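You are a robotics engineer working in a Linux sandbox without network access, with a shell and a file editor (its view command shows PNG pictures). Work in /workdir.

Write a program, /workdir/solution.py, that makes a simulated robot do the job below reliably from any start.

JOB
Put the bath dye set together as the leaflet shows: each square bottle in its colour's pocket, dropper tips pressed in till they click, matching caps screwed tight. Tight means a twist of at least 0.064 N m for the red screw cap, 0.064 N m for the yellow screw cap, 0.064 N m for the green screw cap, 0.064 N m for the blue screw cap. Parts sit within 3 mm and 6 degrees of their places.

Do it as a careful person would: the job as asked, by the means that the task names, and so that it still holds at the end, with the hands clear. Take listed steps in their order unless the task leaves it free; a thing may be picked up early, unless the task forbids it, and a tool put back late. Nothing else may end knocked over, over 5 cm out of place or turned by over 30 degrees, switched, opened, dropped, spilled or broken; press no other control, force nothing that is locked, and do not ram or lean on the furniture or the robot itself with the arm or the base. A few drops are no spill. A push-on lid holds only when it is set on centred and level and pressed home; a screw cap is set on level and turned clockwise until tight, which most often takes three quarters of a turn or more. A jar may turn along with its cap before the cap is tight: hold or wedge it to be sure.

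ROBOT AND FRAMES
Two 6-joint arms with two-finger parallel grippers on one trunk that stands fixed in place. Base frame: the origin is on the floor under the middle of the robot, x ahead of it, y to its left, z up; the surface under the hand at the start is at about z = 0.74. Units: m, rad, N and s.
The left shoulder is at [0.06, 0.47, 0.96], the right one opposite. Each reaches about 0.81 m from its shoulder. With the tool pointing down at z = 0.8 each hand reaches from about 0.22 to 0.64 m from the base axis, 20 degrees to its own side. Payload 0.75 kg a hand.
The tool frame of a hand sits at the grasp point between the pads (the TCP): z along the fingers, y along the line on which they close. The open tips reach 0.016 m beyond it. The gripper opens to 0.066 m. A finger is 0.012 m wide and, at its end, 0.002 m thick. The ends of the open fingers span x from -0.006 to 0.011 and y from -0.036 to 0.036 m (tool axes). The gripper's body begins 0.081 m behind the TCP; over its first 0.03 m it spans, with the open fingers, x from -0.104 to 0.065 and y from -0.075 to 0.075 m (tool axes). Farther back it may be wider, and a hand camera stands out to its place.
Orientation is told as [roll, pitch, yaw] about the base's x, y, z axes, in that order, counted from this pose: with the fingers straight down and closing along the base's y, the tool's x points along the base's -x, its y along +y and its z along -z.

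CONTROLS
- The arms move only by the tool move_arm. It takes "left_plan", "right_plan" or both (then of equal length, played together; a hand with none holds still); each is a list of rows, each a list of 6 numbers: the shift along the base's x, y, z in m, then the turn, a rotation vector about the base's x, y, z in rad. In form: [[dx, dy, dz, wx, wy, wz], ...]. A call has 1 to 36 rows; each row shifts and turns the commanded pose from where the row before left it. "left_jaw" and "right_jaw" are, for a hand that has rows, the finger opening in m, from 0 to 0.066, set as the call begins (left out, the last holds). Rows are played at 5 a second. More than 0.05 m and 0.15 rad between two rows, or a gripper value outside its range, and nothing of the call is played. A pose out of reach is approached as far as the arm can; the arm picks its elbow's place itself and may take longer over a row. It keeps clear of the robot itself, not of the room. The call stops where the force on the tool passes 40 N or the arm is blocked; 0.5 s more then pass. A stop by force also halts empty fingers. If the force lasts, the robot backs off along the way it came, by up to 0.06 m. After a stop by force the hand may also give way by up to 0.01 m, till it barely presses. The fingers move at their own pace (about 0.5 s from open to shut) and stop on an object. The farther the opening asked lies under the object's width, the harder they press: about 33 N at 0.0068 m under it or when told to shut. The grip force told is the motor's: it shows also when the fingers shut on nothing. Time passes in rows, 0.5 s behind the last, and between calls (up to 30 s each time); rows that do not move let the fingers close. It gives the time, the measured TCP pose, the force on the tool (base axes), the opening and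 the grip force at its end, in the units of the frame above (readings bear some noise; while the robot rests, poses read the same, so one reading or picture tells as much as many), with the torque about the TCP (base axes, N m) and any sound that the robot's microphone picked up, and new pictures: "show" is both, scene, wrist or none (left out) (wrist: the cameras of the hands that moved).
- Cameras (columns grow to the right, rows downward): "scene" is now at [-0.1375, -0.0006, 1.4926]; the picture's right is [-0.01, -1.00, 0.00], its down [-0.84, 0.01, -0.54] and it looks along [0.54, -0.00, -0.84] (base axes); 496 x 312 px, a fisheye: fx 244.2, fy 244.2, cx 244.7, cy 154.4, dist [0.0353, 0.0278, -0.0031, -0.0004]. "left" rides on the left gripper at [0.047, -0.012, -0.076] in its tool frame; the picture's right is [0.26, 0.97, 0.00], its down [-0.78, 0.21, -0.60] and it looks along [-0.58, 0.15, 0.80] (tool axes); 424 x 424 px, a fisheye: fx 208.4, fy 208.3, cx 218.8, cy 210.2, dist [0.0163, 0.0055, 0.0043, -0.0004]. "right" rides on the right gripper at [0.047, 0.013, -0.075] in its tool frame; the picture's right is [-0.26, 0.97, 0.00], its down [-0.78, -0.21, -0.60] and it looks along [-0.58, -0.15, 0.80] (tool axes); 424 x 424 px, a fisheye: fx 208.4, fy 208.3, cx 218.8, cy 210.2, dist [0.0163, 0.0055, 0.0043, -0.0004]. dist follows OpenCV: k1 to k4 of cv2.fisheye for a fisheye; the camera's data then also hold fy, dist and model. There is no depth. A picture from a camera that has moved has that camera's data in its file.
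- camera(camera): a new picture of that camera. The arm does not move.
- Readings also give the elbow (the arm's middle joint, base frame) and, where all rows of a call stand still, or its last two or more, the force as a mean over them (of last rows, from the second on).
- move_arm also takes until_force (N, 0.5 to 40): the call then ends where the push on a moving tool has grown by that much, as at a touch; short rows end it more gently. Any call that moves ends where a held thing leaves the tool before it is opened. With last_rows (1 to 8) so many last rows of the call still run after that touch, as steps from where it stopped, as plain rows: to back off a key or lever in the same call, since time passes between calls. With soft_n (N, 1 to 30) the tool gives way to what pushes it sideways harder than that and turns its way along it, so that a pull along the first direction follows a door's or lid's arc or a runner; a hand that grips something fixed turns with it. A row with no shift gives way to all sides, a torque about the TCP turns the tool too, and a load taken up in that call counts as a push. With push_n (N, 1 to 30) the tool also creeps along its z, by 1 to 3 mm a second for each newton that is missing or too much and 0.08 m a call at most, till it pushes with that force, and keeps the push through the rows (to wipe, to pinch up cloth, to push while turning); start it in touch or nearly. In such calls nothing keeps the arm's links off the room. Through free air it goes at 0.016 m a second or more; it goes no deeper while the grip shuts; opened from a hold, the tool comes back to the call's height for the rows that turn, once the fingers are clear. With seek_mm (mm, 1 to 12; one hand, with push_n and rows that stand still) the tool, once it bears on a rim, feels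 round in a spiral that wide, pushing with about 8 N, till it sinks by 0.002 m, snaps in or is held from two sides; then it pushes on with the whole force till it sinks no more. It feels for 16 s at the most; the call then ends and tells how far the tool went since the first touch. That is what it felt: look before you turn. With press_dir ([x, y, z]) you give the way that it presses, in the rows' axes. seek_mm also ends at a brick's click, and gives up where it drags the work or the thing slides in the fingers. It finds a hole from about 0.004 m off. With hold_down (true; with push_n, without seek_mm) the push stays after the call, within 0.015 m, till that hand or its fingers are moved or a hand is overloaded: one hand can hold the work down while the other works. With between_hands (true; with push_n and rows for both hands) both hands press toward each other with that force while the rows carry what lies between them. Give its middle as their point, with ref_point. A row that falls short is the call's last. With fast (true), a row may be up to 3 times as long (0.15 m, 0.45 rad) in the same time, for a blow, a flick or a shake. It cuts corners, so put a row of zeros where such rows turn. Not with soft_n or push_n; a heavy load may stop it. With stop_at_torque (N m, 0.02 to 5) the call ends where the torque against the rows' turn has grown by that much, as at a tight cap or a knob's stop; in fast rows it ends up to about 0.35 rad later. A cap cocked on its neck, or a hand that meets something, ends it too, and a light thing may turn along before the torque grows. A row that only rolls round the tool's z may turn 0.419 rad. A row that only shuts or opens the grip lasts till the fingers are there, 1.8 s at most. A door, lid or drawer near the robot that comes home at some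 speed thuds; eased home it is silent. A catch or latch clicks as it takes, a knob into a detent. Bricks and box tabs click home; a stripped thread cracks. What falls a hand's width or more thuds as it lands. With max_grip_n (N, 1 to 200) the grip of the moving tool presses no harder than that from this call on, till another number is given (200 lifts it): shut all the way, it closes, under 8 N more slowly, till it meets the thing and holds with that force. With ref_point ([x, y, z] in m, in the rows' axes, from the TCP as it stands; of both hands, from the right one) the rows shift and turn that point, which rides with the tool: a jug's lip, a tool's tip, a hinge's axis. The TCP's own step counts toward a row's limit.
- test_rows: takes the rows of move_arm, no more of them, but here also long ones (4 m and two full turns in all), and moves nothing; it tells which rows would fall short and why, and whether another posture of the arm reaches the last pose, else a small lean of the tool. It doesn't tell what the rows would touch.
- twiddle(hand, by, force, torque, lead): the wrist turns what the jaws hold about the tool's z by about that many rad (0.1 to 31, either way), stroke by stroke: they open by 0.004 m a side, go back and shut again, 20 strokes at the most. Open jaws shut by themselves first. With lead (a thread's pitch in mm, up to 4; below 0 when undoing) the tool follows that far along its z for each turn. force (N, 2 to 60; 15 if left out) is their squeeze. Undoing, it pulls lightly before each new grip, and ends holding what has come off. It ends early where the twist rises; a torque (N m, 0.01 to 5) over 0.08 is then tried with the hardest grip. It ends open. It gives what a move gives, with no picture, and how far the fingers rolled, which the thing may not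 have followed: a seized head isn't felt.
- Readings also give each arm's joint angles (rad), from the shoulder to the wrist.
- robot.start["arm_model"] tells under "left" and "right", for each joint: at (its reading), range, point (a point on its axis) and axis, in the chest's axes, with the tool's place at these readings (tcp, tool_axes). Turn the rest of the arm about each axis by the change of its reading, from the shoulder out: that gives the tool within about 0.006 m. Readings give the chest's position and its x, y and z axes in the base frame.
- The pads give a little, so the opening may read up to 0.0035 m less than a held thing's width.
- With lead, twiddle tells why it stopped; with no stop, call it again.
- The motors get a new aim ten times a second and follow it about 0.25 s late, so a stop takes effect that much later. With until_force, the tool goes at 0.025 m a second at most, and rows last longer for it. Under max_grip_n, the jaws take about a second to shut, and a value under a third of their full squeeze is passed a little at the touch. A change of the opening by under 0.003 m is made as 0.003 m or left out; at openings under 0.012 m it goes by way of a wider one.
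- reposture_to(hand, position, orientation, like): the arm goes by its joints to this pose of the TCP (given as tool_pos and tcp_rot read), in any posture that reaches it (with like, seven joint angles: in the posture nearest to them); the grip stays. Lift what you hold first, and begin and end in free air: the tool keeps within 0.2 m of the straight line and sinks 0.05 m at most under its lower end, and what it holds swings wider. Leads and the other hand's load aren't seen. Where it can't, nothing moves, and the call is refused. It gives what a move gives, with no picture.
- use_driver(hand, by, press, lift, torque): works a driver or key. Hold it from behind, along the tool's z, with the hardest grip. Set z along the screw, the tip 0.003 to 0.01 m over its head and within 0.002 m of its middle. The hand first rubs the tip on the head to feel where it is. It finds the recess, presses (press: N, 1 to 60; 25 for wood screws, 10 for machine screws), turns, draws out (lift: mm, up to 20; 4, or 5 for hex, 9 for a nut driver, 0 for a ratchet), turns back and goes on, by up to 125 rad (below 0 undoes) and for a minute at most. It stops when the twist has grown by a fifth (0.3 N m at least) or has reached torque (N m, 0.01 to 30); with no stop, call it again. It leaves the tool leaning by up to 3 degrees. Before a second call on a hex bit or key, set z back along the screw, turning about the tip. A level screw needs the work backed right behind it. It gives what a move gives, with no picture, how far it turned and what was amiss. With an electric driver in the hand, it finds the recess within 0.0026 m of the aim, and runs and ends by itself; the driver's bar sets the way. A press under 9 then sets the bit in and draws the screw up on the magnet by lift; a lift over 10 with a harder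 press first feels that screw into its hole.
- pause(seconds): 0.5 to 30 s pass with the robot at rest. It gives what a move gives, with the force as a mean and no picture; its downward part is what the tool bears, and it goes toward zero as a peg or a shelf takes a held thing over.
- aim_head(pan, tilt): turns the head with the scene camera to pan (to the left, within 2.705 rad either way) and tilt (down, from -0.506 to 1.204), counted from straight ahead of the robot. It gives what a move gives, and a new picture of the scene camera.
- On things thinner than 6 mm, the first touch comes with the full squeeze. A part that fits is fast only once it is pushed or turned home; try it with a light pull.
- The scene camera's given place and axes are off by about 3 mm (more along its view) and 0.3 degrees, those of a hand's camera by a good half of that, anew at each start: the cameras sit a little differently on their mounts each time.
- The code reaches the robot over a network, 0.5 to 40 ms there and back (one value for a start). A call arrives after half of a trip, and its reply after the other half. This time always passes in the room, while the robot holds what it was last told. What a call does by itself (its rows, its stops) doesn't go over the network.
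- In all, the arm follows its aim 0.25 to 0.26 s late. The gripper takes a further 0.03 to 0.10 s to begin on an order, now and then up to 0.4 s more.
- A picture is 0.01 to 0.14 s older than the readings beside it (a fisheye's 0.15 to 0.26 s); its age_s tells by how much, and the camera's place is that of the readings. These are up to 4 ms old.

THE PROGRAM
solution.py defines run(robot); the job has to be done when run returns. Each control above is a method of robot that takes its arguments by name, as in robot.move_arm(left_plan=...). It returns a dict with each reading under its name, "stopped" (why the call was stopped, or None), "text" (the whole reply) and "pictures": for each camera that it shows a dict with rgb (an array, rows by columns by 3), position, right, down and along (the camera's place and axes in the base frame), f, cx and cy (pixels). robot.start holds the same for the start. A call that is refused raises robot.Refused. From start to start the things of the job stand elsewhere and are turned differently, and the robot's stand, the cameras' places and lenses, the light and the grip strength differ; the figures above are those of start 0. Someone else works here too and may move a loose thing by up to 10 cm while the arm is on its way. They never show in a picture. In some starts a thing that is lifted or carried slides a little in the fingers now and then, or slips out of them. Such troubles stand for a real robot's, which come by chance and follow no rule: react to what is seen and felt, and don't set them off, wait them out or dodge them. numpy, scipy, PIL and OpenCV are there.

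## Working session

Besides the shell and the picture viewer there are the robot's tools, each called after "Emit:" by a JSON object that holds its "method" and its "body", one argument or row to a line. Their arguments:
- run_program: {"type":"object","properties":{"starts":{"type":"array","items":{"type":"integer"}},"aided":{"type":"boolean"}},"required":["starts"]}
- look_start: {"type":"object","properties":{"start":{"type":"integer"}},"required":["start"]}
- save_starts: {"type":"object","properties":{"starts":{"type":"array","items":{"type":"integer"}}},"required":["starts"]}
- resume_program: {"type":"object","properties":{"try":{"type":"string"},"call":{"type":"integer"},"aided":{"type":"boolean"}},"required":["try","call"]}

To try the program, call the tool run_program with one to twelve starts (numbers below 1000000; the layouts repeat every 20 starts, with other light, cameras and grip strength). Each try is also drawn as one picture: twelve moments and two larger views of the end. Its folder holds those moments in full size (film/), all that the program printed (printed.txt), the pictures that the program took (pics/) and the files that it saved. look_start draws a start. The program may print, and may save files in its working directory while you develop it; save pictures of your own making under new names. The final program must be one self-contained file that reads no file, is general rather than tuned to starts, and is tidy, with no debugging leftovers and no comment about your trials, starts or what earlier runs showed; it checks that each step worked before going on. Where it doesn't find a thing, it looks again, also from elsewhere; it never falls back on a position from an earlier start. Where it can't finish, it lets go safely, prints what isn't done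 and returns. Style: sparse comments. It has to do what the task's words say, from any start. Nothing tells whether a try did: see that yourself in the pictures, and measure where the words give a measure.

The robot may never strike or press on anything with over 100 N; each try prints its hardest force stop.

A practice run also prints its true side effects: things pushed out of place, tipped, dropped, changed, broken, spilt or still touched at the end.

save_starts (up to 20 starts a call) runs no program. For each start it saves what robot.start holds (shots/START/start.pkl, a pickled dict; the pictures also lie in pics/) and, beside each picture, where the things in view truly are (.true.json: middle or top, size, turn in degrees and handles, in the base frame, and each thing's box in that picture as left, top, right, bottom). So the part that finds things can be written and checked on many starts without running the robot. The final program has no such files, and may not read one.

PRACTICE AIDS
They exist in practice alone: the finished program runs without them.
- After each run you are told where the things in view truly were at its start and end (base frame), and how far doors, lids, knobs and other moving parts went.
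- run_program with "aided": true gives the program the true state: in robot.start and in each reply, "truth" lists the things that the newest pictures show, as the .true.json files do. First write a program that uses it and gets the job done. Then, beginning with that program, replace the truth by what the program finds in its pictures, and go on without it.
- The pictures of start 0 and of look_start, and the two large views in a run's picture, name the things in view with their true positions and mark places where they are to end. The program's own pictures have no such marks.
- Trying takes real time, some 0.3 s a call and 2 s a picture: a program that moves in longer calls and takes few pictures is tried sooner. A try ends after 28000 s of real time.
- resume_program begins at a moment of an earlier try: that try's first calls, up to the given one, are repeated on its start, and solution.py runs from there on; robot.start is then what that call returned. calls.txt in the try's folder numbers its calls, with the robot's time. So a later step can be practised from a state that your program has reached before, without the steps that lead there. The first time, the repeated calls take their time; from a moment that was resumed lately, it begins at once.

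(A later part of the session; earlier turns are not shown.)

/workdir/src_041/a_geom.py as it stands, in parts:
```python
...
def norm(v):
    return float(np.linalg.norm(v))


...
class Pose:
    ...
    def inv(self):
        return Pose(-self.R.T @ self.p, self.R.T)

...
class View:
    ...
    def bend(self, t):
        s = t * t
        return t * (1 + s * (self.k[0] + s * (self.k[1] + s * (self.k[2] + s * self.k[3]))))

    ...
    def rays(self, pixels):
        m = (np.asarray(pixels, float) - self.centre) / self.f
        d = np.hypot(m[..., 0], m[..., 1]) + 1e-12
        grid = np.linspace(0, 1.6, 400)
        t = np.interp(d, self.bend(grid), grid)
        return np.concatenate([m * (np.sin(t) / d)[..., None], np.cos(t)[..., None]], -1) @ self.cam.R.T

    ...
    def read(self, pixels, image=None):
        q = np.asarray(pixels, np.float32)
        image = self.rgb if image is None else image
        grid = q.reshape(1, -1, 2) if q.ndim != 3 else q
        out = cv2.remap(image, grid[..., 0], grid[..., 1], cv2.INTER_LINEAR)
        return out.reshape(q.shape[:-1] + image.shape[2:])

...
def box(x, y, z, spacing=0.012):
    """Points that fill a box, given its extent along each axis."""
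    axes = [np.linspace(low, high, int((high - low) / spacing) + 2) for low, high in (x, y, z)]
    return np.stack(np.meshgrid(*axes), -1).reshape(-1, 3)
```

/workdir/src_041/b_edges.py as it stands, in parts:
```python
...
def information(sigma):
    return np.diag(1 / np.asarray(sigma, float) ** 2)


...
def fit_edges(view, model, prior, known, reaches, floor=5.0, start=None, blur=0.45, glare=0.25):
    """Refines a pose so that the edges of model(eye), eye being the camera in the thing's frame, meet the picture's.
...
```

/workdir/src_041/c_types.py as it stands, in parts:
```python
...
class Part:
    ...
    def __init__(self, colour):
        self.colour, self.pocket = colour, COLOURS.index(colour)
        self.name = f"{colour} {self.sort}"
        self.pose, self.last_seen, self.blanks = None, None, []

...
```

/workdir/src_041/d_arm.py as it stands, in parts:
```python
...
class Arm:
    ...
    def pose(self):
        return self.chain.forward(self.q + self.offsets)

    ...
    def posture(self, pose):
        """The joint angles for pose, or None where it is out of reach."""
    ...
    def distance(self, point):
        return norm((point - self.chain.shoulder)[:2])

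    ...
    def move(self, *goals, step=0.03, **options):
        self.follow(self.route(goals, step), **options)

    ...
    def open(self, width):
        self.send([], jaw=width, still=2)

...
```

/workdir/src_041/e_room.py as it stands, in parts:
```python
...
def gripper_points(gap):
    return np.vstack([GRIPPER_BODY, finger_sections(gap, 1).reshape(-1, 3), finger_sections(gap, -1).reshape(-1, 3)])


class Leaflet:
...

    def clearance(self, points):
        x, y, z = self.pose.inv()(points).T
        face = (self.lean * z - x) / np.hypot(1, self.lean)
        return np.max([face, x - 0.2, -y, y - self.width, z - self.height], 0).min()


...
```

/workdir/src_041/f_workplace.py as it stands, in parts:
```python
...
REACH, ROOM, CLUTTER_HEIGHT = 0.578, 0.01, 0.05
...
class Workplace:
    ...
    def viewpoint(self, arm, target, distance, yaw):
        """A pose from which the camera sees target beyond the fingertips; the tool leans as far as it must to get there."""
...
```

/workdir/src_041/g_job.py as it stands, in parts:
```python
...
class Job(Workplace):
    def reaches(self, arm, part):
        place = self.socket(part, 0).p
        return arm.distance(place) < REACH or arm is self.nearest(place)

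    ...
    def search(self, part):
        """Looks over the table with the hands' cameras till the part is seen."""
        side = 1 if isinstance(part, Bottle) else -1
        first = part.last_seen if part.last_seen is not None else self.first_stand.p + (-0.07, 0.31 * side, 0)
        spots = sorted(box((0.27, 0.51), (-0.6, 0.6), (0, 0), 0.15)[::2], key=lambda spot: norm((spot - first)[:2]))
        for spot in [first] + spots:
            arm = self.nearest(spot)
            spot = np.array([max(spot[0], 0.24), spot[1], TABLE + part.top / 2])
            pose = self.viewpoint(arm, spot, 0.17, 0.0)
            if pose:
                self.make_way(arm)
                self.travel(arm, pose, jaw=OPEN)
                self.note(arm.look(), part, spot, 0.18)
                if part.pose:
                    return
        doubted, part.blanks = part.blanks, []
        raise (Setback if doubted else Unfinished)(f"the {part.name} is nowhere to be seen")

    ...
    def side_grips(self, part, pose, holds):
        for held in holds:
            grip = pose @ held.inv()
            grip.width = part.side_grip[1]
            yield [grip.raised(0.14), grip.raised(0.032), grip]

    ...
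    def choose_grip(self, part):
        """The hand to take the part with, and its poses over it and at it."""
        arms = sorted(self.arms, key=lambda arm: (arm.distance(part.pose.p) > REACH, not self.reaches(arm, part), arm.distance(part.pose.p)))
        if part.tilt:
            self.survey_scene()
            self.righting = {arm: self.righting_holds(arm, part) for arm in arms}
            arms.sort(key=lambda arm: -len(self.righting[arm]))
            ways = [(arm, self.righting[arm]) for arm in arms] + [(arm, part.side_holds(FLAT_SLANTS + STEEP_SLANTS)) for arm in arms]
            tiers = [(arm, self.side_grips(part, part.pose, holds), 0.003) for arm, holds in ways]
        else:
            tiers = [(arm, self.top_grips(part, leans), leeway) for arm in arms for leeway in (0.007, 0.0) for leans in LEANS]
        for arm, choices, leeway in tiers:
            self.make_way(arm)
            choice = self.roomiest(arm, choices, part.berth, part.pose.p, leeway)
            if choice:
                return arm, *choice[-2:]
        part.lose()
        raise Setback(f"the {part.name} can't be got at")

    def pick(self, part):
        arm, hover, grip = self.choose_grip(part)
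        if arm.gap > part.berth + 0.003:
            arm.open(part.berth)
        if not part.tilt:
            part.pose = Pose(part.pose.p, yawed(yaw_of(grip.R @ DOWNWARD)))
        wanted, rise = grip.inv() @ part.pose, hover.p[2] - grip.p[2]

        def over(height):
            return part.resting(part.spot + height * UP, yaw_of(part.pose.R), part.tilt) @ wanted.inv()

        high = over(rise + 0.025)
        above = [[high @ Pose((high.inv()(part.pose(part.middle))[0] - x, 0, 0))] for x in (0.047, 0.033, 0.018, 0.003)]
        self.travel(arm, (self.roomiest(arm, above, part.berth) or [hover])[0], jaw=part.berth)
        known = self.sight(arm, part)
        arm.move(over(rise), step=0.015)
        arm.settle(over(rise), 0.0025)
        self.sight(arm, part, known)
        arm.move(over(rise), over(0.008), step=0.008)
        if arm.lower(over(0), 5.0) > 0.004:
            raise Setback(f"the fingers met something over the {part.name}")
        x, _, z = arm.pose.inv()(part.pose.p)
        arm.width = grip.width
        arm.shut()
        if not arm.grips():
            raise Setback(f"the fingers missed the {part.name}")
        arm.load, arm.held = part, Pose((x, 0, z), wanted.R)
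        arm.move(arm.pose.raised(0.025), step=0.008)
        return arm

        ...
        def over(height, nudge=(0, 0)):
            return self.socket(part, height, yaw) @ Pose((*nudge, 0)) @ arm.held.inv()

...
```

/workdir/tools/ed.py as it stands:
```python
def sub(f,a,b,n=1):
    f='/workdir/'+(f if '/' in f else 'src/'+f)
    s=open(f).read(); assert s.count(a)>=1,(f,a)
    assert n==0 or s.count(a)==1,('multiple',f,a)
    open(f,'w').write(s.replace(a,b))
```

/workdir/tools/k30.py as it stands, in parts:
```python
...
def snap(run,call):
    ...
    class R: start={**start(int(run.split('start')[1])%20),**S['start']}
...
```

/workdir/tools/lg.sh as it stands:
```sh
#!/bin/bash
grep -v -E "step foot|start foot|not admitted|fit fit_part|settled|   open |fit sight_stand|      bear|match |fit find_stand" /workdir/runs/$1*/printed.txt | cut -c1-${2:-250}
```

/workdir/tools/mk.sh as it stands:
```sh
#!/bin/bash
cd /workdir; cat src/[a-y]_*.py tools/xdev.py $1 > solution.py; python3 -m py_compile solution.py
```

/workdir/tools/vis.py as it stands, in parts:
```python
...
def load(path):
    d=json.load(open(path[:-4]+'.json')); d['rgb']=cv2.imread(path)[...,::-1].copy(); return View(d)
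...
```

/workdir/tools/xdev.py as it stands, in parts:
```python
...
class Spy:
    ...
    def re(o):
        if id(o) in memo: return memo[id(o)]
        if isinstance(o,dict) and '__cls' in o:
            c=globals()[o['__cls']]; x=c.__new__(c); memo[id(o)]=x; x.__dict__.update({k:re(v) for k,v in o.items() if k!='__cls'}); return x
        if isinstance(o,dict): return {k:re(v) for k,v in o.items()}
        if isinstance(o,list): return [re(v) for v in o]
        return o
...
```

```bash
cd /workdir; tools/lg.sh 042_start7 230 | grep -n -E "== pick|Trying|lowered|DROPPED|truth|put down|in tool" | sed -n 1,70p
```

```text
32:[46 71.7] == pick left red bottle [221.4  261.51 744.  ] yaw -0.0 grip [224.8  261.51 802.5 ] z [ 0.  0. -1.] x [-1.  0.  0.] q [ 0.91  0.13  2.41 -0.02  0.6   0.93] righting 
35:[51 87.3]       in tool [ 47.94  -2.03 125.38] red stock bottle [0.222, 0.261, 0.782] y-85 t0
37:[55 91.3]       in tool [ 1.94 -1.38 98.6 ] 
38:[59 95.8]    lowered left -0.9 left p [225.64 261.41 801.77] err [ 0.64 -0.32 -0.86] [ 0.31 -0.08 -0.17] F [-1.5, 1.6, 2.4] Mz -0.02 gap 52.0 g 0.1
40:[64 102.4] == DROPPED red bottle
41:[66 104.9]    truth red stock bottle [0.279, 0.335, 0.764] y2 t101
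42:Trying again: dropped on purpose.
45:Trying again: the red bottle has slid in the fingers.
52:[85 129.9]    lowered left 0.5 left p [260.91  45.88 812.51] err [ 1.03 -2.12  0.51] [0.32 0.02 0.09] F [-0.3, 0.7, 2.0] Mz 0.06 gap 50.2 g 0.0
53:[88 133.5]    put down [264.99  46.33 740.  ] yaw 180.0
55:[90 133.5] == pick left red bottle [264.99  46.33 740.  ] yaw 180.0 grip [264.99  42.93 798.5 ] z [ 0.  0. -1.] x [-0.  1.  0.] q [ 1.13  0.64  1.53 -0.02  0.97 -0.42] righting 
60:Trying again: the red bottle is not as it was.
116:[241 463.0] == pick left red bottle [261.99 301.96 761.32] yaw 62.6 tilt 90 grip [282.17 340.88 779.62] z [-0.06 -0.11 -0.99] x [ 0.46  0.88 -0.12] q [ 0.44  0.2   2.45  0.23  0.51 -1.81] righting [('left', 7), ('right', 9)]
119:[249 515.4]       in tool [-34.57   2.7   81.91] red stock bottle [0.279, 0.335, 0.764] y2 t101
121:[254 519.9]       in tool [-38.37   2.04  53.31] 
122:[258 524.0]    lowered left 0.6 left p [284.97 337.53 777.92] err [ 1.78 -0.38  0.59] [ 0.02 -0.49  0.36] F [0.8, 0.7, 2.5] Mz -0.04 gap 48.0 g 0.1
124:Trying again: the fingers missed the red bottle.
126:[336 534.7] == pick left red bottle [260.83 300.23 758.96] yaw 59.3 tilt 90 grip [285.43 341.64 777.12] z [ 0.06  0.11 -0.99] x [-0.51 -0.85 -0.12] q [ 0.62  0.22  2.44 -0.28  0.51  1.91] righting [('left', 7), ('right', 9)]
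129:[343 579.1]       in tool [54.16 -5.14 65.99] red stock bottle [0.283, 0.333, 0.763] y2 t99
131:[346 581.8]       in tool [54.2  -1.67 44.01] 
132:[350 585.9]    lowered left -0.3 left p [287.92 340.5  777.43] err [ 0.23 -0.35 -0.33] [-0.09  0.3  -0.2 ] F [-1.5, 2.6, 2.2] Mz 0.07 gap 48.6 g 0.0
140:[371 618.1]    lowered left 3.8 left p [271.16 100.76 771.54] err [ 1.25 -0.34  4.48] [-1.2   0.52 -0.13] F [-1.0, 7.0, 15.1] Mz -0.03 gap 33.4 g 19.9
141:[374 622.0]    put down [251.12 143.75 757.  ] yaw -65.0 tilt 90
143:[438 625.4] == pick right red bottle [251.12 143.75 757.  ] yaw -65.0 tilt 90 grip [271.84  99.31 775.15] z [-0.25  0.53 -0.81] x [ 0.34 -0.74 -0.58] q [ 1.05  0.93  1.19  0.76  0.8  -1.46] righting [('left', 8), ('right', 9)]
146:[446 668.3]       in tool [-15.86  -5.82  83.87] red stock bottle [0.268, 0.108, 0.757] y-65 t90
148:[449 671.2]       in tool [-10.83   0.55  68.56] 
149:[454 676.1]    lowered left 5.3 right p [274.83  98.74 781.11] err [0.01 1.19 5.31] [ 0.1  -1.11  0.52] F [-2.9, -2.4, 7.2] Mz -0.06 gap 48.5 g 1.0
150:Trying again: the fingers met something over the red bottle.
152:[525 685.1] == pick right red bottle [254.55 142.2  757.65] yaw -65.6 tilt 90 grip [276.68  93.54 773.39] z [-0.19  0.41 -0.89] x [-0.37  0.81  0.45] q [1.08 0.95 1.1  0.51 0.88 1.92] righting [('left', 8), ('right', 9)]
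155:[532 728.8]       in tool [52.19  1.09 87.43] red stock bottle [0.268, 0.108, 0.757] y-65 t90
157:[536 732.8]       in tool [27.34 -0.9  65.52] 
158:[541 737.9]    lowered left 4.6 right p [276.88  96.57 778.57] err [0.06 1.49 4.58] [ 0.73 -0.12  0.22] F [-3.0, -2.7, 8.7] Mz 0.0 gap 48.1 g 0.6
159:Trying again: the fingers met something over the red bottle.
161:[615 747.0] == pick right red bottle [255.21 144.08 758.57] yaw -66.2 tilt 90 grip [276.76  95.15 774.28] z [-0.18  0.41 -0.89] x [-0.36  0.82  0.45] q [1.08 0.94 1.1  0.51 0.88 1.93] righting [('left', 8), ('right', 9)]
164:[623 793.2]       in tool [38.2  -1.77 85.04] red stock bottle [0.268, 0.108, 0.757] y-65 t90
166:[626 796.5]       in tool [28.05  0.27 64.78] 
167:[633 803.1]    lowered left 4.6 right p [276.71  95.9  778.9 ] err [-0.01  0.98  4.63] [ 0.33 -0.32  0.28] F [-2.7, -3.7, 8.2] Mz 0.07 gap 48.4 g 1.1
168:Trying again: the fingers met something over the red bottle.
170:[713 812.2] == pick right red bottle [255.16 143.94 758.86] yaw -66.3 tilt 90 grip [276.7   94.95 774.4 ] z [-0.18  0.41 -0.89] x [-0.36  0.82  0.45] q [1.08 0.94 1.1  0.51 0.87 1.93] righting [('left', 8), ('right', 9)]
173:[721 858.4]       in tool [36.62  1.71 86.92] red stock bottle [0.268, 0.108, 0.757] y-65 t90
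175:[725 862.1]       in tool [27.51 -1.01 65.77] 
176:[732 868.4]    lowered left 5.4 right p [277.4   96.56 779.55] err [0.3  1.49 5.31] [0.43 0.61 0.06] F [-3.3, -5.5, 8.0] Mz -0.08 gap 48.3 g 0.1
177:Trying again: the fingers met something over the red bottle.
179:[822 877.5] == pick right red bottle [256.42 144.47 758.83] yaw -67.3 tilt 90 grip [277.07  95.11 774.41] z [-0.17  0.42 -0.89] x [-0.34  0.82  0.45] q [1.08 0.94 1.11 0.51 0.86 1.95] righting [('left', 8), ('right', 9)]
182:[831 925.6]       in tool [37.93 -1.91 85.13] red stock bottle [0.268, 0.108, 0.757] y-65 t90
184:[835 929.3]       in tool [26.03 -1.24 66.33] 
185:[842 935.8]    lowered left 4.7 right p [276.72  96.27 779.03] err [0.03 1.44 4.72] [0.21 0.31 0.27] F [-2.1, -4.2, 9.5] Mz 0.04 gap 48.1 g 0.0
186:Trying again: the fingers met something over the red bottle.
188:[948 945.3] == pick right red bottle [255.21 143.89 758.9 ] yaw -66.4 tilt 90 grip [276.68  94.87 774.47] z [-0.18  0.41 -0.89] x [-0.36  0.82  0.45] q [1.08 0.94 1.1  0.51 0.87 1.93] righting [('left', 8), ('right', 9)]
191:[956 998.2]       in tool [38.55  1.97 85.18] red stock bottle [0.268, 0.108, 0.757] y-65 t90
193:[959 1001.1]       in tool [25.2 -0.5 65.2] 
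194:[965 1006.6]    lowered left 4.6 right p [277.6   96.12 778.96] err [0.65 1.22 4.49] [0.77 0.69 0.15] F [-1.5, -4.2, 7.7] Mz -0.03 gap 48.2 g 0.5
195:Trying again: the fingers met something over the red bottle.
```

```bash
cd /workdir; cat src/a_geom.py src/b_edges.py src/c_fingers.py src/c_round.py src/c_stand.py; cat tools/ed.py
```

```text
"""Assembles the bath dye set: bottles into their pockets, dropper tips pressed in, caps screwed on."""
import itertools
from functools import cached_property

import cv2
import numpy as np
from scipy.spatial.transform import Rotation

UP = np.array([0.0, 0.0, 1.0])
DOWNWARD = np.diag([-1.0, 1.0, -1.0])
TABLE = 0.74
HUES = {"red": (355, 24, 0.33), "yellow": (45, 22, 0.3), "green": (135, 45, 0.2), "blue": (228, 38, 0.17)}  # hue, width, saturation


def turn(w):
    return cv2.Rodrigues(np.asarray(w, float))[0]


def turn_of(R):
    return Rotation.from_matrix(R).as_rotvec()


def yawed(angle):
    return turn([0.0, 0.0, angle])


def yaw_of(R):
    return float(np.arctan2(-R[0, 1], R[1, 1]))


def tilt_of(R):
    return float(np.arccos(np.clip(R[2, 2], -1, 1)))


def wrap(angle, period=2 * np.pi):
    return (angle + period / 2) % period - period / 2


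def norm(v):
    return float(np.linalg.norm(v))


def ramp(value, zero, one):
    return np.clip((value - zero) / (one - zero), 0, 1)


def unit(v):
    return v / (np.linalg.norm(v, axis=-1, keepdims=True) + 1e-12)


class Pose:
    def __init__(self, p, R=None):
        self.p = np.array(p, float)
        self.R = np.eye(3) if R is None else np.array(R, float)

    def __call__(self, points):
        return np.asarray(points, float) @ self.R.T + self.p

    def __matmul__(self, other):
        return Pose(self(other.p), self.R @ other.R)

    def inv(self):
        return Pose(-self.R.T @ self.p, self.R.T)

    def moved(self, shift, spin=(0, 0, 0)):
        return Pose(self.p + shift, turn(spin) @ self.R)

    def to(self, other):
        return np.r_[other.p - self.p, turn_of(other.R @ self.R.T)]

    def raised(self, height):
        return Pose(self.p + height * UP, self.R)


def squared_up(M):
    u, _, v = np.linalg.svd(np.asarray(M, float))
    return u @ v


class View:
    """A fisheye picture and the pose of its camera."""

    def __init__(self, picture):
        self.rgb = np.asarray(picture["rgb"], np.float32)
        self.f = np.array([picture["f"], picture.get("fy", picture["f"])])
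        self.centre = np.array([picture["cx"], picture["cy"]])
        self.k = np.asarray(picture.get("dist", np.zeros(4)), float)
        axes = np.array([picture["right"], picture["down"], picture["along"]]).T
        self.cam = Pose(picture["position"], squared_up(axes))
        self.free = np.ones(self.rgb.shape[:2], np.float32)
        self.tool = None

    def bend(self, t):
        s = t * t
        return t * (1 + s * (self.k[0] + s * (self.k[1] + s * (self.k[2] + s * self.k[3]))))

    def project(self, points):
        c = (np.asarray(points) - self.cam.p) @ self.cam.R
        r = np.hypot(c[..., 0], c[..., 1]) + 1e-12
        angle = np.minimum(np.arctan2(r, c[..., 2]), 1.6)
        return c[..., :2] * (self.bend(angle) / r)[..., None] * self.f + self.centre

    def rays(self, pixels):
        m = (np.asarray(pixels, float) - self.centre) / self.f
        d = np.hypot(m[..., 0], m[..., 1]) + 1e-12
        grid = np.linspace(0, 1.6, 400)
        t = np.interp(d, self.bend(grid), grid)
        return np.concatenate([m * (np.sin(t) / d)[..., None], np.cos(t)[..., None]], -1) @ self.cam.R.T

    def on_level(self, pixels, z):
        r = self.rays(pixels)
        return self.cam.p + r * ((z - self.cam.p[2]) / r[..., 2])[..., None]

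    def read(self, pixels, image=None):
        q = np.asarray(pixels, np.float32)
        image = self.rgb if image is None else image
        grid = q.reshape(1, -1, 2) if q.ndim != 3 else q
        out = cv2.remap(image, grid[..., 0], grid[..., 1], cv2.INTER_LINEAR)
        return out.reshape(q.shape[:-1] + image.shape[2:])

    def sample(self, points, image=None):
        return self.read(self.project(points), image)

    def hide(self, points):
        """Marks the pixels within the points' outline as showing nothing of use."""
        cv2.fillConvexPoly(self.free, cv2.convexHull(np.round(self.project(points)).astype(np.int32)), 0)

    @cached_property
    def smooth(self):
        return cv2.GaussianBlur(self.rgb, (0, 0), 0.8)

    @cached_property
    def grain(self):
        """The direction across the edges as a doubled angle, of length 1 where they are strong."""
        gx, gy = [cv2.Sobel(self.smooth, cv2.CV_32F, *order) / 8 for order in ((1, 0), (0, 1))]
        xx, xy, yy = (gx * gx).mean(2), (gx * gy).mean(2), (gy * gy).mean(2)
        return np.stack([xx - yy, 2 * xy], -1) / (xx + yy + 2.5 ** 2)[..., None]

    @cached_property
    def likeness(self):
        """How much each pixel looks like each of the colours, like white, and dimmer than something near it."""
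        hue, _, top = np.moveaxis(cv2.cvtColor(self.smooth, cv2.COLOR_RGB2HSV), -1, 0)
        saturation = (top - self.smooth.min(-1)) / (top + 10)
        out = {colour: ramp(saturation, 0.55 * full, full) * ramp(np.abs(wrap(hue - middle, 360)), width + 6, width - 4)
               for colour, (middle, width, full) in HUES.items()}
        low = self.smooth.min(-1)
        dim = ramp(low / (cv2.dilate(low, np.ones((21, 21), np.uint8)) + 1), 0.85, 0.7)
        return {**out, "white": ramp(saturation, 0.45, 0.28) * ramp(top, 55, 105), "dim": dim}


def level_grid(centre, half, step, yaw=0.0):
    """World points of a horizontal raster; columns run along the yawed x, rows along the yawed y."""
    x, y = np.meshgrid(*[np.arange(-round(h / step), round(h / step) + 1) * step for h in half])
    return Pose(centre, yawed(yaw))(np.stack([x, y, 0 * x], -1))



def box(x, y, z, spacing=0.012):
    """Points that fill a box, given its extent along each axis."""
    axes = [np.linspace(low, high, int((high - low) / spacing) + 2) for low, high in (x, y, z)]
    return np.stack(np.meshgrid(*axes), -1).reshape(-1, 3)

BLOWN_OUT = 243


class Edges:
    """Samples on a thing's edges: point, tangent, outward normal, and the colour step expected outward."""

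    def __init__(self, point, tangent, normal, step, group=0):
        self.point, self.tangent, self.normal = point, tangent, normal
        self.step = np.broadcast_to(np.asarray(step, float), point.shape).copy()
        self.group = np.broadcast_to(group, len(point)).copy()

    def fields(self):
        return self.point, self.tangent, self.normal, self.step, self.group

    def __add__(self, other):
        return Edges(*[np.concatenate(pair) for pair in zip(self.fields(), other.fields())])

    def __getitem__(self, keep):
        return Edges(*[f[keep] for f in self.fields()])

    def __len__(self):
        return len(self.point)


def joined(parts):
    return sum(parts[1:], parts[0])


def line(a, b, normal, step, group=0, spacing=0.003):
    a, b = np.array(a, float), np.array(b, float)
    t = np.linspace(0, 1, max(2, int(norm(b - a) / spacing) + 1))[:, None]
    ones = np.ones_like(t)
    return Edges(a + t * (b - a), ones * unit(b - a), ones * np.array(normal, float), step, group)


def rectangle(centre, size, step, group=0, spacing=0.003, trim=0.003):
    sides = []
    for axis in (0, 1):
        along = np.eye(3)[1 - axis] * (size[1 - axis] / 2 - trim)
        for normal in (np.eye(3)[axis], -np.eye(3)[axis]):
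            middle = np.array(centre) + normal * size[axis] / 2
            sides.append(line(middle - along, middle + along, normal, step, group, spacing))
    return joined(sides)


def circle(radius, z, step, group=0, count=48):
    a = np.arange(count) * 2 * np.pi / count
    normal = np.stack([np.cos(a), np.sin(a), 0 * a], 1)
    return Edges(normal * radius + z * UP, np.cross(UP, normal), normal, step, group)


def find_edges(view, edges, pose, reach, bias):
    """Looks across each projected sample for the expected step; gives its pixel, direction and strength."""
    at = view.project(pose(edges.point))
    along = unit(view.project(pose(edges.point + 1e-4 * edges.tangent)) - at)
    across = along[:, ::-1] * [-1, 1]
    outward = view.project(pose(edges.point + 1e-4 * edges.normal)) - at
    across *= np.sign((outward * across).sum(1))[:, None]
    at = at + across * bias[edges.group, None]
    s = np.arange(-reach - 1, reach + 1.01, 0.5)
    track = at[:, None] + across[:, None] * s[:, None]
    profile = sum(view.read(track + k * along[:, None]) for k in (-1, 0, 1)) / 3
    change = (profile[:, 3:] - profile[:, :-3]) / 1.5
    slope = (change * edges.step[:, None]).sum(2)
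    unsigned = ~edges.step.any(1)
    slope[unsigned] = np.linalg.norm(change[unsigned], axis=2) / np.sqrt(3)
    s = (s[3:] + s[:-3]) / 2
    k = np.argmax((slope * np.exp(-0.5 * (s / (reach + 0.5)) ** 2))[:, 1:-1], 1) + 1
    i = np.arange(len(at))
    a, b, c = slope[i, k - 1], slope[i, k], slope[i, k + 1]
    offset = s[k] + 0.25 * np.clip((a - c) / np.minimum(a - 2 * b + c, -1e-6), -2, 2)
    found = at + across * offset[:, None]
    seen = (np.minimum(view.read(at, view.free), view.read(found, view.free)) > 0.9) & (profile.min((1, 2)) < BLOWN_OUT)
    return found, across, np.where((b >= a) & (b >= c), b, 0) * seen, seen


def agreement(view, edges, pose, shifts):
    """How well the picture's edges run along the thing's, for each shift of its pose: 1 at best."""
    if len(shifts) > 1000:
        return np.concatenate([agreement(view, edges, pose, shifts[i:i + 1000]) for i in range(0, len(shifts), 1000)])
    points = pose(edges.point)
    x, y = unit(view.project(pose(edges.point + 1e-4 * edges.tangent)) - view.project(points)).T
    pixels = view.project(points + shifts[:, None])
    free = view.read(pixels, view.free)
    agree = (view.read(pixels, view.grain) * np.stack([y * y - x * x, -2 * x * y], 1)).sum(2)
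    return (agree * free).sum(1) / np.maximum(free.sum(1), 0.6 * len(edges))


def information(sigma):
    return np.diag(1 / np.asarray(sigma, float) ** 2)


def loosened(info, sigma):
    return np.linalg.inv(np.linalg.inv(info + 1e-3 * np.eye(6)) + np.diag(np.asarray(sigma, float) ** 2))


class Fit:
    """A pose found in a picture; info is what that picture tells of it, known includes the prior."""

    def __init__(self, pose, info, known, hits, seen):
        self.pose, self.info, self.known, self.hits, self.seen = pose, info, known, hits, seen
        self.share = hits / max(seen, 1)


def fit_edges(view, model, prior, known, reaches, floor=5.0, start=None, blur=0.45, glare=0.25):
    """Refines a pose so that the edges of model(eye), eye being the camera in the thing's frame, meet the picture's.

    known is the prior's information on shifts along, then turns about, the thing's own axes.
    Each group of edges may lie a little outward or inward, as blur and glare make it.
    """
    pose, bias = start or prior, np.zeros(4)
    weight = np.diag(np.r_[np.zeros(6), np.full(4, 1 / glare ** 2)])
    weight[:6, :6] = known
    for reach in reaches:
        edges = model(pose.inv()(view.cam.p))
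        found, across, strength, seen = find_edges(view, edges, pose, reach, bias)
        use = strength > floor
        if use.sum() < 6:
            return Fit(prior, np.zeros((6, 6)), known, 0, int(seen.sum()))
        point, found, across = edges.point[use], found[use], across[use]
        groups = np.eye(4)[edges.group[use]]
        scale = max(blur, reach / 4)
        for _ in range(3):
            def miss(x):
                return ((view.project((pose @ Pose(x[:3], turn(x[3:])))(point)) - found) * across).sum(1)
            r = miss(np.zeros(6))
            J = np.column_stack([(miss(1e-5 * e) - r) / 1e-5 for e in np.eye(6)] + [groups])
            r = r + groups @ bias
            w = 1 / (1 + (r / scale) ** 2) ** 2 / (2 * scale) ** 2
            away = prior.inv() @ pose
            H = J.T @ (J * w[:, None]) + weight
            x = -np.linalg.solve(H, J.T @ (w * r) + weight @ np.r_[away.p, turn_of(away.R), bias])
            pose, bias = pose @ Pose(x[:3], turn(x[3:6])), bias + x[6:]
    total = np.linalg.inv(np.linalg.inv(H)[:6, :6])
    return Fit(pose, total - known, total, int((np.abs(r) < 1.8 * blur).sum()), int(seen.sum()))


FINGER_END, PAD = 0.016, 0.01
FINGER_SECTIONS = np.array([  # z, x from, x to, y from, y to, in mm from the middle of the pad's plane
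    [17, -2.5, 9.5, -0.7, 3.2], [-35, -21, 19.5, 3.5, 25], [-43, -23, 26, 4, 29], [-56, -29, 29, 2, 29], [-74, -29, 24, 2, 26]])


def finger_edges(gap):
    """The outlines of both fingers, in the tool's frame."""
    parts = []
    for side in (-1, 1):
        for a, b, normal in (((-2.6, 0.33, 12.7), (-22.6, 5.8, -43.4), (0, -1, 0)),
                             ((0.4, 0.0, 16.0), (6.2, 0.0, 16.0), (0, -1, 0)),
                             ((9.0, 3.76, 12.5), (17.1, 20.7, -27.5), (1, 0.3, 0))):
            a, b = (np.array([a, b]) / 1000 + [0, gap / 2, 0]) * [1, side, 1]
            parts.append(line(a, b, np.array(normal) * [1, side, 1], (0.7, 0.15, 0.15), spacing=0.002))
    return joined(parts)


def finger_sections(gap, side):
    """Points round one finger at many heights, in the tool's frame."""
    levels = np.linspace(FINGER_SECTIONS[0, 0], FINGER_SECTIONS[-1, 0], 19)
    x0, x1, y0, y1 = [np.interp(-levels, -FINGER_SECTIONS[:, 0], c) for c in FINGER_SECTIONS[:, 1:].T]
    return np.stack([np.stack([x0 + t * (x1 - x0), side * (y + 500 * gap), levels], -1)
                     for t in (0, 0.33, 0.67, 1) for y in (y0, y1)], 1) / 1000


def past_fingers(view):
    """A mask of the pixels that show the room rather than the gripper or the lens's dark rim."""
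    rows, cols = np.indices(view.rgb.shape[:2])
    free = (np.hypot(cols - view.centre[0], rows - view.centre[1]) < 1.1 * view.f[0]) & (rows < 0.86 * len(rows))
    free = free.astype(np.uint8)
    for side in (-1, 1):
        pixels = np.round(view.project(view.tool(finger_sections(view.gap, side)))).astype(np.int32)
        for pair in zip(pixels, pixels[1:]):
            cv2.fillConvexPoly(free, cv2.convexHull(np.concatenate(pair)), 0)
    return cv2.erode(free, np.ones((3, 3), np.uint8)).astype(np.float32)


class Turned:
    """A solid of revolution, given by its profile: (radius, height) in mm, from the bottom up."""

    def __init__(self, profile):
        self.profile = np.array(profile, float) / 1000
        r, z = self.profile.T
        self.normals = unit(np.stack([np.diff(z), -np.diff(r)], 1))

    def radius(self, z):
        r, heights = self.profile.T
        return np.interp(z, heights + 1e-7 * np.arange(len(r)), r, left=-1, right=-1)

    def hides(self, points, eye):
        track = points[:, None] + unit(eye - points)[:, None] * np.arange(0.0008, 0.06, 0.0008)[:, None]
        return (np.hypot(track[..., 0], track[..., 1]) < self.radius(track[..., 2]) - 0.00005).any(1)

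    def outline(self, eye, step=(0, 0, 0), spacing=0.001, group=0):
        """Its silhouette, including the places where it stands out against itself."""
        away, bearing = np.hypot(*eye[:2]), np.arctan2(eye[1], eye[0])
        parts = []
        for i, (r, z) in enumerate(self.profile[1:-1]):
            below, above = self.normals[i], self.normals[i + 1]
            if below[0] * above[1] - below[1] * above[0] > 0:
                ring = circle(r, z, step, group, max(8, int(2 * np.pi * r / spacing)))
                sight = eye - ring.point
                facing = np.stack([(sight * ring.normal).sum(1), sight[:, 2]], 1) @ np.array([below, above]).T > 0
                ring.normal = ring.normal * (below + above)[0] + UP * (below + above)[1]
                parts.append(ring[facing[:, 0] != facing[:, 1]])
        for a, b, (nr, nz) in zip(self.profile, self.profile[1:], self.normals):
            cosine = (nr * a[0] + nz * (a[1] - eye[2])) / (nr * away + 1e-12)
            if abs(cosine) < 0.98 and norm(b - a) > 2 * spacing:
                for angle in bearing + np.array([1, -1]) * np.arccos(cosine):
                    out = np.array([np.cos(angle), np.sin(angle), 0])
                    ends = [out * r + z * UP for r, z in (a + (b - a) * t for t in (0.08, 0.92))]
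                    parts.append(line(*ends, out * nr + nz * UP, step, group, spacing))
        edges = joined(parts)
        return edges[~self.hides(edges.point, eye)]

    def ring(self, eye, radius, z, step=(0, 0, 0), group=1, spacing=0.001):
        edges = circle(radius / 1000, z / 1000, step, group, max(8, int(2 * np.pi * radius / 1000 / spacing)))
        return edges[~self.hides(edges.point, eye)]

    def inside(self, heights):
        return np.vstack([circle(0.6 * self.radius(z / 1000), z / 1000, 0, count=6).point for z in heights])

    def hull(self):
        return np.vstack([circle(r + 0.001, z, 0, count=12).point for r, z in self.profile])

COLOURS = ("red", "yellow", "green", "blue")
STAND_TOP = TABLE + 0.034
POCKET_PITCH = 0.062
POCKET_Y = 0.0075
LABEL_Y = -0.0277
LABEL_RGB = ((235, 70, 80), (240, 230, 90), (70, 195, 105), (60, 105, 215))
LABEL_STEP = ((0, 0.5, 0.5), (0, 0, 1), (1, 0, 0), (1, 0, 0))
GREY = np.full(3, 1 / 3)


def pocket_centre(k):
    return np.array([(k - 1.5) * POCKET_PITCH, POCKET_Y, 0.0])


def stand_edges(eye):
    """The stand's pockets, labels and outline. Where a side shows, the outline runs along its foot, where the red begins."""
    outline = rectangle((0, 0, -0.0005), (0.2594, 0.0837), (0, -0.5, -0.5), 0)
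    beyond = ((eye - outline.point) * outline.normal).sum(1)
    outline.point[beyond > 0, 2] = TABLE + 0.0005 - STAND_TOP
    outline.step[beyond > -0.003], outline.group[beyond > -0.003] = (0.9, -0.5, -0.5), 3
    parts = [outline]
    for k in range(4):
        parts.append(rectangle(pocket_centre(k) - 0.001 * UP, (0.0354, 0.0354), GREY, 1))
        parts.append(rectangle(((k - 1.5) * POCKET_PITCH, LABEL_Y, 0.0003), (0.0457, 0.0198), LABEL_STEP[k], 2))
    return joined(parts)


def stand_template(step, parts, eye):
    """The stand's top, with the parts in it drawn as they lean over it when seen from eye."""
    fine, corner = step / 3, np.array([round(0.13 / step * 3), round(0.042 / step * 3)])
    g = level_grid((0, 0, 0), (0.13, 0.042), fine)
    image = np.full(g.shape, 235, np.float32)
    for k in range(4):
        dx = np.abs(g[..., 0] - (k - 1.5) * POCKET_PITCH)
        image[(dx < 0.0177) & (np.abs(g[..., 1] - POCKET_Y) < 0.0177)] = 125
        image[(dx < 0.023) & (np.abs(g[..., 1] - LABEL_Y) < 0.01)] = LABEL_RGB[k]
    for part in parts:
        points = part.in_stand()
        points = (points - points[:, 2:] * eye / eye[2])[:, :2]
        paint = np.array(LABEL_RGB[part.pocket]) * part.dyed + part.pale
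        cv2.fillConvexPoly(image, cv2.convexHull(np.round(points / fine + corner).astype(np.int32)), paint.tolist())
    size = (2 * round(0.13 / step) + 1, 2 * round(0.042 / step) + 1)
    return cv2.GaussianBlur(cv2.resize(image, size, interpolation=cv2.INTER_AREA), (0, 0), 0.8)


def tints(rgb):
    """Brightness and two colour differences, little affected by the light's strength."""
    r, g, b = np.moveaxis(np.log(rgb + 25), -1, 0)
    return np.stack([0.7 * np.log(rgb.min(-1) + 25), r - g, 0.5 * (r + g) - b], -1).astype(np.float32)


def match_stand(view, centre, half, yaws, parts=(), step=0.003):
    """The best match of the stand's top within a square about centre: (score, pose)."""
    best, centre = (-1.0, None), np.r_[centre[:2], STAND_TOP]
    for yaw in yaws:
        template = tints(stand_template(step, parts, (view.cam.p - centre) @ yawed(yaw)))
        grid = level_grid(centre, (half + 0.13, half + 0.042), step, yaw)
        image = tints(cv2.GaussianBlur(view.sample(grid), (0, 0), 0.6))
        free = view.sample(grid, view.free) > 0.5
        if free.sum() < template.size / 6:
            continue
        image[~free] = image[free].mean(0)
        _, score, _, (col, row) = cv2.minMaxLoc(cv2.matchTemplate(image, template, cv2.TM_CCOEFF_NORMED))
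        if score > best[0]:
            best = (score, Pose(grid[row + template.shape[0] // 2, col + template.shape[1] // 2], yawed(yaw)))
    return best


def find_stand(view, parts):
    """The pose of the stand, with these parts in it, in a picture of the whole table; None where it isn't seen."""
    score, pose = match_stand(view, (0.38, 0.05), 0.3, np.radians(np.arange(-180, 180, 6)), parts)
    if score < 0.45:
        return None
    for part in parts:
        view.hide(pose(part.in_stand()))
    fit = fit_edges(view, stand_edges, pose, information([0.01, 0.01, 0.001, 0.01, 0.01, 0.1]), (2, 1.5, 1))
    return Pose((*fit.pose.p[:2], STAND_TOP), yawed(yaw_of(fit.pose.R))) if fit.share > 0.5 else None
def sub(f,a,b,n=1):
    f='/workdir/'+(f if '/' in f else 'src/'+f)
    s=open(f).read(); assert s.count(a)>=1,(f,a)
    assert n==0 or s.count(a)==1,('multiple',f,a)
    open(f,'w').write(s.replace(a,b))
```

```bash
cd /workdir; python3 - <<'E'
exec(open('tools/ed.py').read())
sub('e_room.py','''    def clearance(self, points):
        x, y, z = self.pose.inv()(points).T
        face''','''    def screens(self, point):
        """Whether a hand would have to pass over it to get to the point."""
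        x, y, _ = self.pose.inv()(point)
        return x > 0.04 and y > -0.05

    def clearance(self, points):
        x, y, z = self.pose.inv()(points).T
        face''')
sub('g_job.py','''            pose = self.viewpoint(arm, spot, 0.17, 0.0)
            if pose:''','''            pose = not self.leaflet.screens(spot) and self.viewpoint(arm, spot, 0.17, 0.0)
            if pose:''')
sub('c_types.py','''        self.pose, self.last_seen, self.blanks = None, None, []''','''        self.pose, self.last_seen, self.blanks, self.misses = None, None, [], 0''')
sub('g_job.py','''            tiers = [(arm, self.side_grips(part, part.pose, holds), 0.003) for arm, holds in ways]''',
'''            ways = ways[part.misses:] + ways[:part.misses]
            tiers = [(arm, self.side_grips(part, part.pose, holds), 0.003) for arm, holds in ways]''')
sub('g_job.py','''        arm.move(over(rise), over(0.008), step=0.008)
        if arm.lower''','''        arm.move(over(rise), over(0.008), step=0.008)
        part.misses += 1
        if arm.lower''')
sub('g_job.py','''        arm.load, arm.held = part, Pose((x, 0, z), wanted.R)''','''        arm.load, arm.held, part.misses = part, Pose((x, 0, z), wanted.R), 0''')
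E
grep -n "last_seen" src/*.py | head -20
python3 - <<'E'
import re,glob
for f in sorted(glob.glob('/workdir/src/*.py')):
    s=open(f).read(); t=re.sub(r'\n{4,}','\n\n\n',s).strip('\n')+'\n'
    if not f.endswith('a_geom.py'): t='\n\n'+t
    open(f,'w').write(t)
E
cat src/[a-y]_*.py > /tmp/final.py; python3 -m pyflakes /tmp/final.py 2>&1 | head; awk 'length>140{print NR": "length}' /tmp/final.py; wc /tmp/final.py
```

```text
src/c_types.py:18:        self.pose, self.last_seen, self.blanks, self.misses = None, None, [], 0
src/c_types.py:71:        self.pose, self.last_seen = None, self.pose.p
src/g_job.py:47:        first = part.last_seen if part.last_seen is not None else self.first_stand.p + (-0.07, 0.31 * side, 0)
src/g_job.py:75:                part.pose, part.last_seen = fit.pose, fit.pose.p
src/g_job.py:78:        self.note(view, part, part.last_seen, 0.14)
src/g_job.py:376:            cap.pose, cap.last_seen = None, home.p
src/g_job.py:514:                arm.load.pose, arm.load.last_seen, arm.load = None, arm.pose.p, None
python3.13: No module named pyflakes
1007: 151
1328: 141
1653: 167
1688: 141
 1788 10462 87056 /tmp/final.py
```

```bash
cd /workdir; python3 - <<'E'
exec(open('tools/ed.py').read())
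sub('c_types.py','''        self.pose, self.last_seen = None, self.pose.p
''','''        self.pose, self.last_seen, self.misses = None, self.pose.p, 0
''')
E
cat src/[a-y]_*.py > /tmp/final.py; sed -n '1007p;1328p;1653p;1688p' /tmp/final.py; python3 - <<'E'
import ast,re
src=open('/tmp/final.py').read(); t=ast.parse(src)
names=set()
for n in ast.walk(t):
    if isinstance(n,(ast.FunctionDef,ast.ClassDef)): names.add(n.name)
    if isinstance(n,ast.Assign):
        for x in ast.walk(n.targets[0]):
            if isinstance(x,ast.Name) and isinstance(x.ctx,ast.Store): names.add(x.id)
            if isinstance(x,ast.Attribute) and isinstance(x.ctx,ast.Store): names.add(x.attr)
loads=set()
for n in ast.walk(t):
    if isinstance(n,ast.Name) and isinstance(n.ctx,ast.Load): loads.add(n.id)
    if isinstance(n,ast.Attribute) and isinstance(n.ctx,ast.Load): loads.add(n.attr)
print(sorted(names-loads))
E
ls shots | head -30; python3 - <<'E'
import json,glob
for s in range(20):
    f=glob.glob(f'/workdir/shots/{s}/pics/*scene*.true.json')
    if not f: continue
    T=json.load(open(f[0])); T=T if isinstance(T,list) else T.get('things',T)
    g=lambda w:[t for t in T if w in t['name']]
    print(s,[(t['name'][:8],t.get('centre') or t.get('middle'),t.get('yaw')) for t in g('leaflet')+g('stand')])
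E
```

```text
            self.pose = fit_edges(view, self.edges, Pose(shifts[np.argmax(score)]), information([0.005, 0.005, 1e-4, 1e-3, 1e-3, 0.05]), (2, 1.5)).pose
        arms = sorted(self.arms, key=lambda arm: (arm.distance(part.pose.p) > REACH, not self.reaches(arm, part), arm.distance(part.pose.p)))
                if all(arm.posture(pose) is not None for pose in poses) and self.leaflet.clearance(np.vstack([pose(gripper_points(0.047)) for pose in poses])) > 0.006:
        shifts = sorted(box((-0.21, max(0.0, 0.36 - self.stand.p[0])), (-0.1, 0.1), (0, 0), 0.004)[::2], key=lambda s: norm(s * [1, 1.5, 0]))
['_', '__add__', '__call__', '__getitem__', '__len__', '__matmul__', 'on_level', 'run']
0
1
10
11
12
13
14
15
16
17
18
19
2
20
21
22
23
24
26
27
28
29
3
30
31
32
33
34
35
36
0 [('dye stan', [0.378, 0.127, 0.757], -88.0)]
1 [('dye stan', [0.435, 0.13, 0.757], -90.0)]
2 [('dye stan', [0.337, -0.031, 0.757], -89.0)]
3 [('dye stan', [0.397, 0.025, 0.757], -87.0)]
4 [('dye stan', [0.371, 0.123, 0.757], -94.0)]
5 [('dye stan', [0.467, 0.019, 0.757], -93.0)]
6 [('dye stan', [0.44, 0.071, 0.757], -92.0)]
7 [('dye stan', [0.331, -0.03, 0.757], -94.0)]
8 [('dye stan', [0.329, 0.126, 0.757], -88.0)]
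9 [('dye stan', [0.334, 0.168, 0.757], 91.0)]
10 [('dye stan', [0.322, 0.069, 0.757], -89.0)]
11 [('dye stan', [0.332, 0.166, 0.757], -89.0)]
12 [('dye stan', [0.477, 0.076, 0.757], -89.0)]
13 [('dye stan', [0.512, 0.023, 0.757], -90.0)]
14 [('dye stan', [0.435, 0.13, 0.757], -90.0)]
15 [('dye stan', [0.435, 0.03, 0.757], -90.0)]
16 [('dye stan', [0.467, 0.021, 0.757], -96.0)]
17 [('dye stan', [0.48, 0.026, 0.757], -96.0)]
18 [('dye stan', [0.385, 0.13, 0.757], -90.0)]
19 [('dye stan', [0.477, 0.078, 0.757], -92.0)]
```

```bash
cd /workdir; grep -ln "on_level\|\.rays(" tools/*.py src/*.py | tr '\n' ' '; grep -n "rays(" src/*.py; python3 - <<'E'
exec(open('tools/ed.py').read())
sub('a_geom.py','''    def rays(self, pixels):
        m = (np.asarray(pixels, float) - self.centre) / self.f
        d = np.hypot(m[..., 0], m[..., 1]) + 1e-12
        grid = np.linspace(0, 1.6, 400)
        t = np.interp(d, self.bend(grid), grid)
        return np.concatenate([m * (np.sin(t) / d)[..., None], np.cos(t)[..., None]], -1) @ self.cam.R.T

    def on_level(self, pixels, z):
        r = self.rays(pixels)
        return self.cam.p + r * ((z - self.cam.p[2]) / r[..., 2])[..., None]

''','')
sub('e_room.py','''            self.pose = fit_edges(view, self.edges, Pose(shifts[np.argmax(score)]), information([0.005, 0.005, 1e-4, 1e-3, 1e-3, 0.05]), (2, 1.5)).pose
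''','''            known = information([0.005, 0.005, 1e-4, 1e-3, 1e-3, 0.05])
            self.pose = fit_edges(view, self.edges, Pose(shifts[np.argmax(score)]), known, (2, 1.5)).pose
''')
sub('g_job.py','''        arms = sorted(self.arms, key=lambda arm: (arm.distance(part.pose.p) > REACH, not self.reaches(arm, part), arm.distance(part.pose.p)))
''','''        distance = {arm: arm.distance(part.pose.p) for arm in self.arms}
        arms = sorted(self.arms, key=lambda arm: (distance[arm] > REACH, not self.reaches(arm, part), distance[arm]))
''')
sub('g_job.py','''                if all(arm.posture(pose) is not None for pose in poses) and self.leaflet.clearance(np.vstack([pose(gripper_points(0.047)) for pose in poses])) > 0.006:
''','''                room = self.leaflet.clearance(np.vstack([pose(gripper_points(0.047)) for pose in poses]))
                if room > 0.006 and all(arm.posture(pose) is not None for pose in poses):
''')
sub('g_job.py','''        shifts = sorted(box((-0.21, max(0.0, 0.36 - self.stand.p[0])), (-0.1, 0.1), (0, 0), 0.004)[::2], key=lambda s: norm(s * [1, 1.5, 0]))
''','''        shifts = box((-0.21, max(0.0, 0.36 - self.stand.p[0])), (-0.1, 0.1), (0, 0), 0.004)[::2]
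        shifts = sorted(shifts, key=lambda shift: norm(shift * [1, 1.5, 0]))
''')
E
cat > tools/k78.py <<'E'
exec(open('/workdir/tools/k30.py').read())
import glob,re
seen=set()
for d in sorted(glob.glob('/workdir/runs/03[23]_start*')):
    run=d.split('/')[-1]; L=int(run.split('start')[1])%20
    if L in seen: continue
    c=sorted(int(re.search(r'snap_(\d+)',f).group(1)) for f in glob.glob(d+'/snap_*.pkl'))
    if not c: continue
    seen.add(L); j=snap(run,c[0]); f=j.first_stand.p+(-0.07,0.31,0); f[0]=max(f[0],0.24)
    print(L,j.leaflet.pose.p,j.leaflet.pose.inv()(f)[:2],j.leaflet.screens(f),sum(not j.leaflet.screens(s) for s in box((0.27,0.51),(-0.6,0.6),(0,0),0.15)[::2]))
E
head -20 tools/dev.py; python3 tools/k78.py
```

```text
tools/vis.py src/a_geom.py src/a_geom.py:103:    def rays(self, pixels):
src/a_geom.py:111:        r = self.rays(pixels)
src/e_room.py:24:        return np.stack(np.broadcast_arrays(self.lean * np.array(z), y, z), -1)
import sys,glob,json,pickle,time,os
exec(''.join(open(f).read() for f in sorted(glob.glob('/workdir/src/[a-y]_*.py'))))
np.set_printoptions(suppress=True,linewidth=220,precision=2)
def start(s): return pickle.load(open(f'/workdir/shots/{s}/start.pkl','rb'))
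def things(s):
    T={}
    for c in ['scene','left','right']:
        for t in json.load(open(f'/workdir/shots/{s}/pics/000_{c}.true.json'))['things']: T[(t['name'],tuple(t['centre']))]=t
    return list(T.values())
def named(T,n): return [t for t in T if t['name']==n]
def show(name,ims,cols=3):
    ims=[np.clip(i,0,255).astype(np.uint8) for i in ims]
    H=max(i.shape[0] for i in ims);W=max(i.shape[1] for i in ims)
    ims=[np.pad(i,((0,H-i.shape[0]),(0,W-i.shape[1]),(0,0))) for i in ims]
    while len(ims)%cols: ims.append(ims[0]*0)
    cv2.imwrite(f'/workdir/view/{name}.png',np.vstack([np.hstack(ims[i:i+cols]) for i in range(0,len(ims),cols)])[...,::-1])
def crop(view,P,half=60,sc=4,marks=(),text=''):
    c=np.round(view.project(P)).astype(int) if len(P)==3 else np.array(P)
    M=np.array([[-sc,0,(half+c[0])*sc],[0,-sc,(half+c[1])*sc]],float)
    im=np.clip(cv2.warpAffine(view.rgb,M,(2*half*sc,2*half*sc),flags=cv2.INTER_CUBIC),0,255).astype(np.uint8)
0 [0.37 0.27 0.74] [-0.06  0.17] False 27
10 [0.32 0.22 0.74] [-0.07  0.16] False 22
13 [0.53 0.18 0.74] [-0.08  0.16] False 30
14 [0.42 0.27 0.74] [-0.06  0.17] False 27
17 [0.48 0.18 0.74] [-0.06  0.16] False 30
19 [0.46 0.22 0.74] [-0.06  0.16] False 26
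2 [0.37 0.12 0.74] [-0.11  0.16] False 26
6 [0.46 0.22 0.74] [-0.1   0.16] False 26
18 [0.37 0.27 0.74] [-0.06  0.17] False 27
8 [0.32 0.28 0.74] [-0.06  0.16] False 24
1 [0.42 0.27 0.74] [-0.06  0.17] False 27
3 [0.42 0.17 0.74] [-0.1   0.16] False 26
5 [0.47 0.16 0.74] [-0.07  0.16] False 30
7 [0.31 0.12 0.74] [-0.04  0.16] False 22
9 [0.37 0.32 0.74] [-0.11  0.16] False 27
11 [0.32 0.32 0.74] [-0.06  0.16] False 24
12 [0.47 0.23 0.74] [-0.06  0.17] False 30
15 [0.42 0.17 0.74] [-0.05  0.17] False 26
16 [0.47 0.17 0.74] [-0.07  0.16] False 30
```

```bash
cd /workdir; df -h . | tail -1; du -sh runs; cp -r src src_043; tools/mk.sh tools/m1.py; tail -8 solution.py
```

```text
/dev/vda        252G   11G   71G  14% /
8.7G	runs
    return JOB
_run=run
def run(robot,snap=None):
    global Job
    job=begin(robot,snap); J=Job; Job=lambda r:job
    try: _run(robot)
    except Abort as e: log('ABORT',e)
    finally: dump(); log('END pictures',SPY.pics)
```

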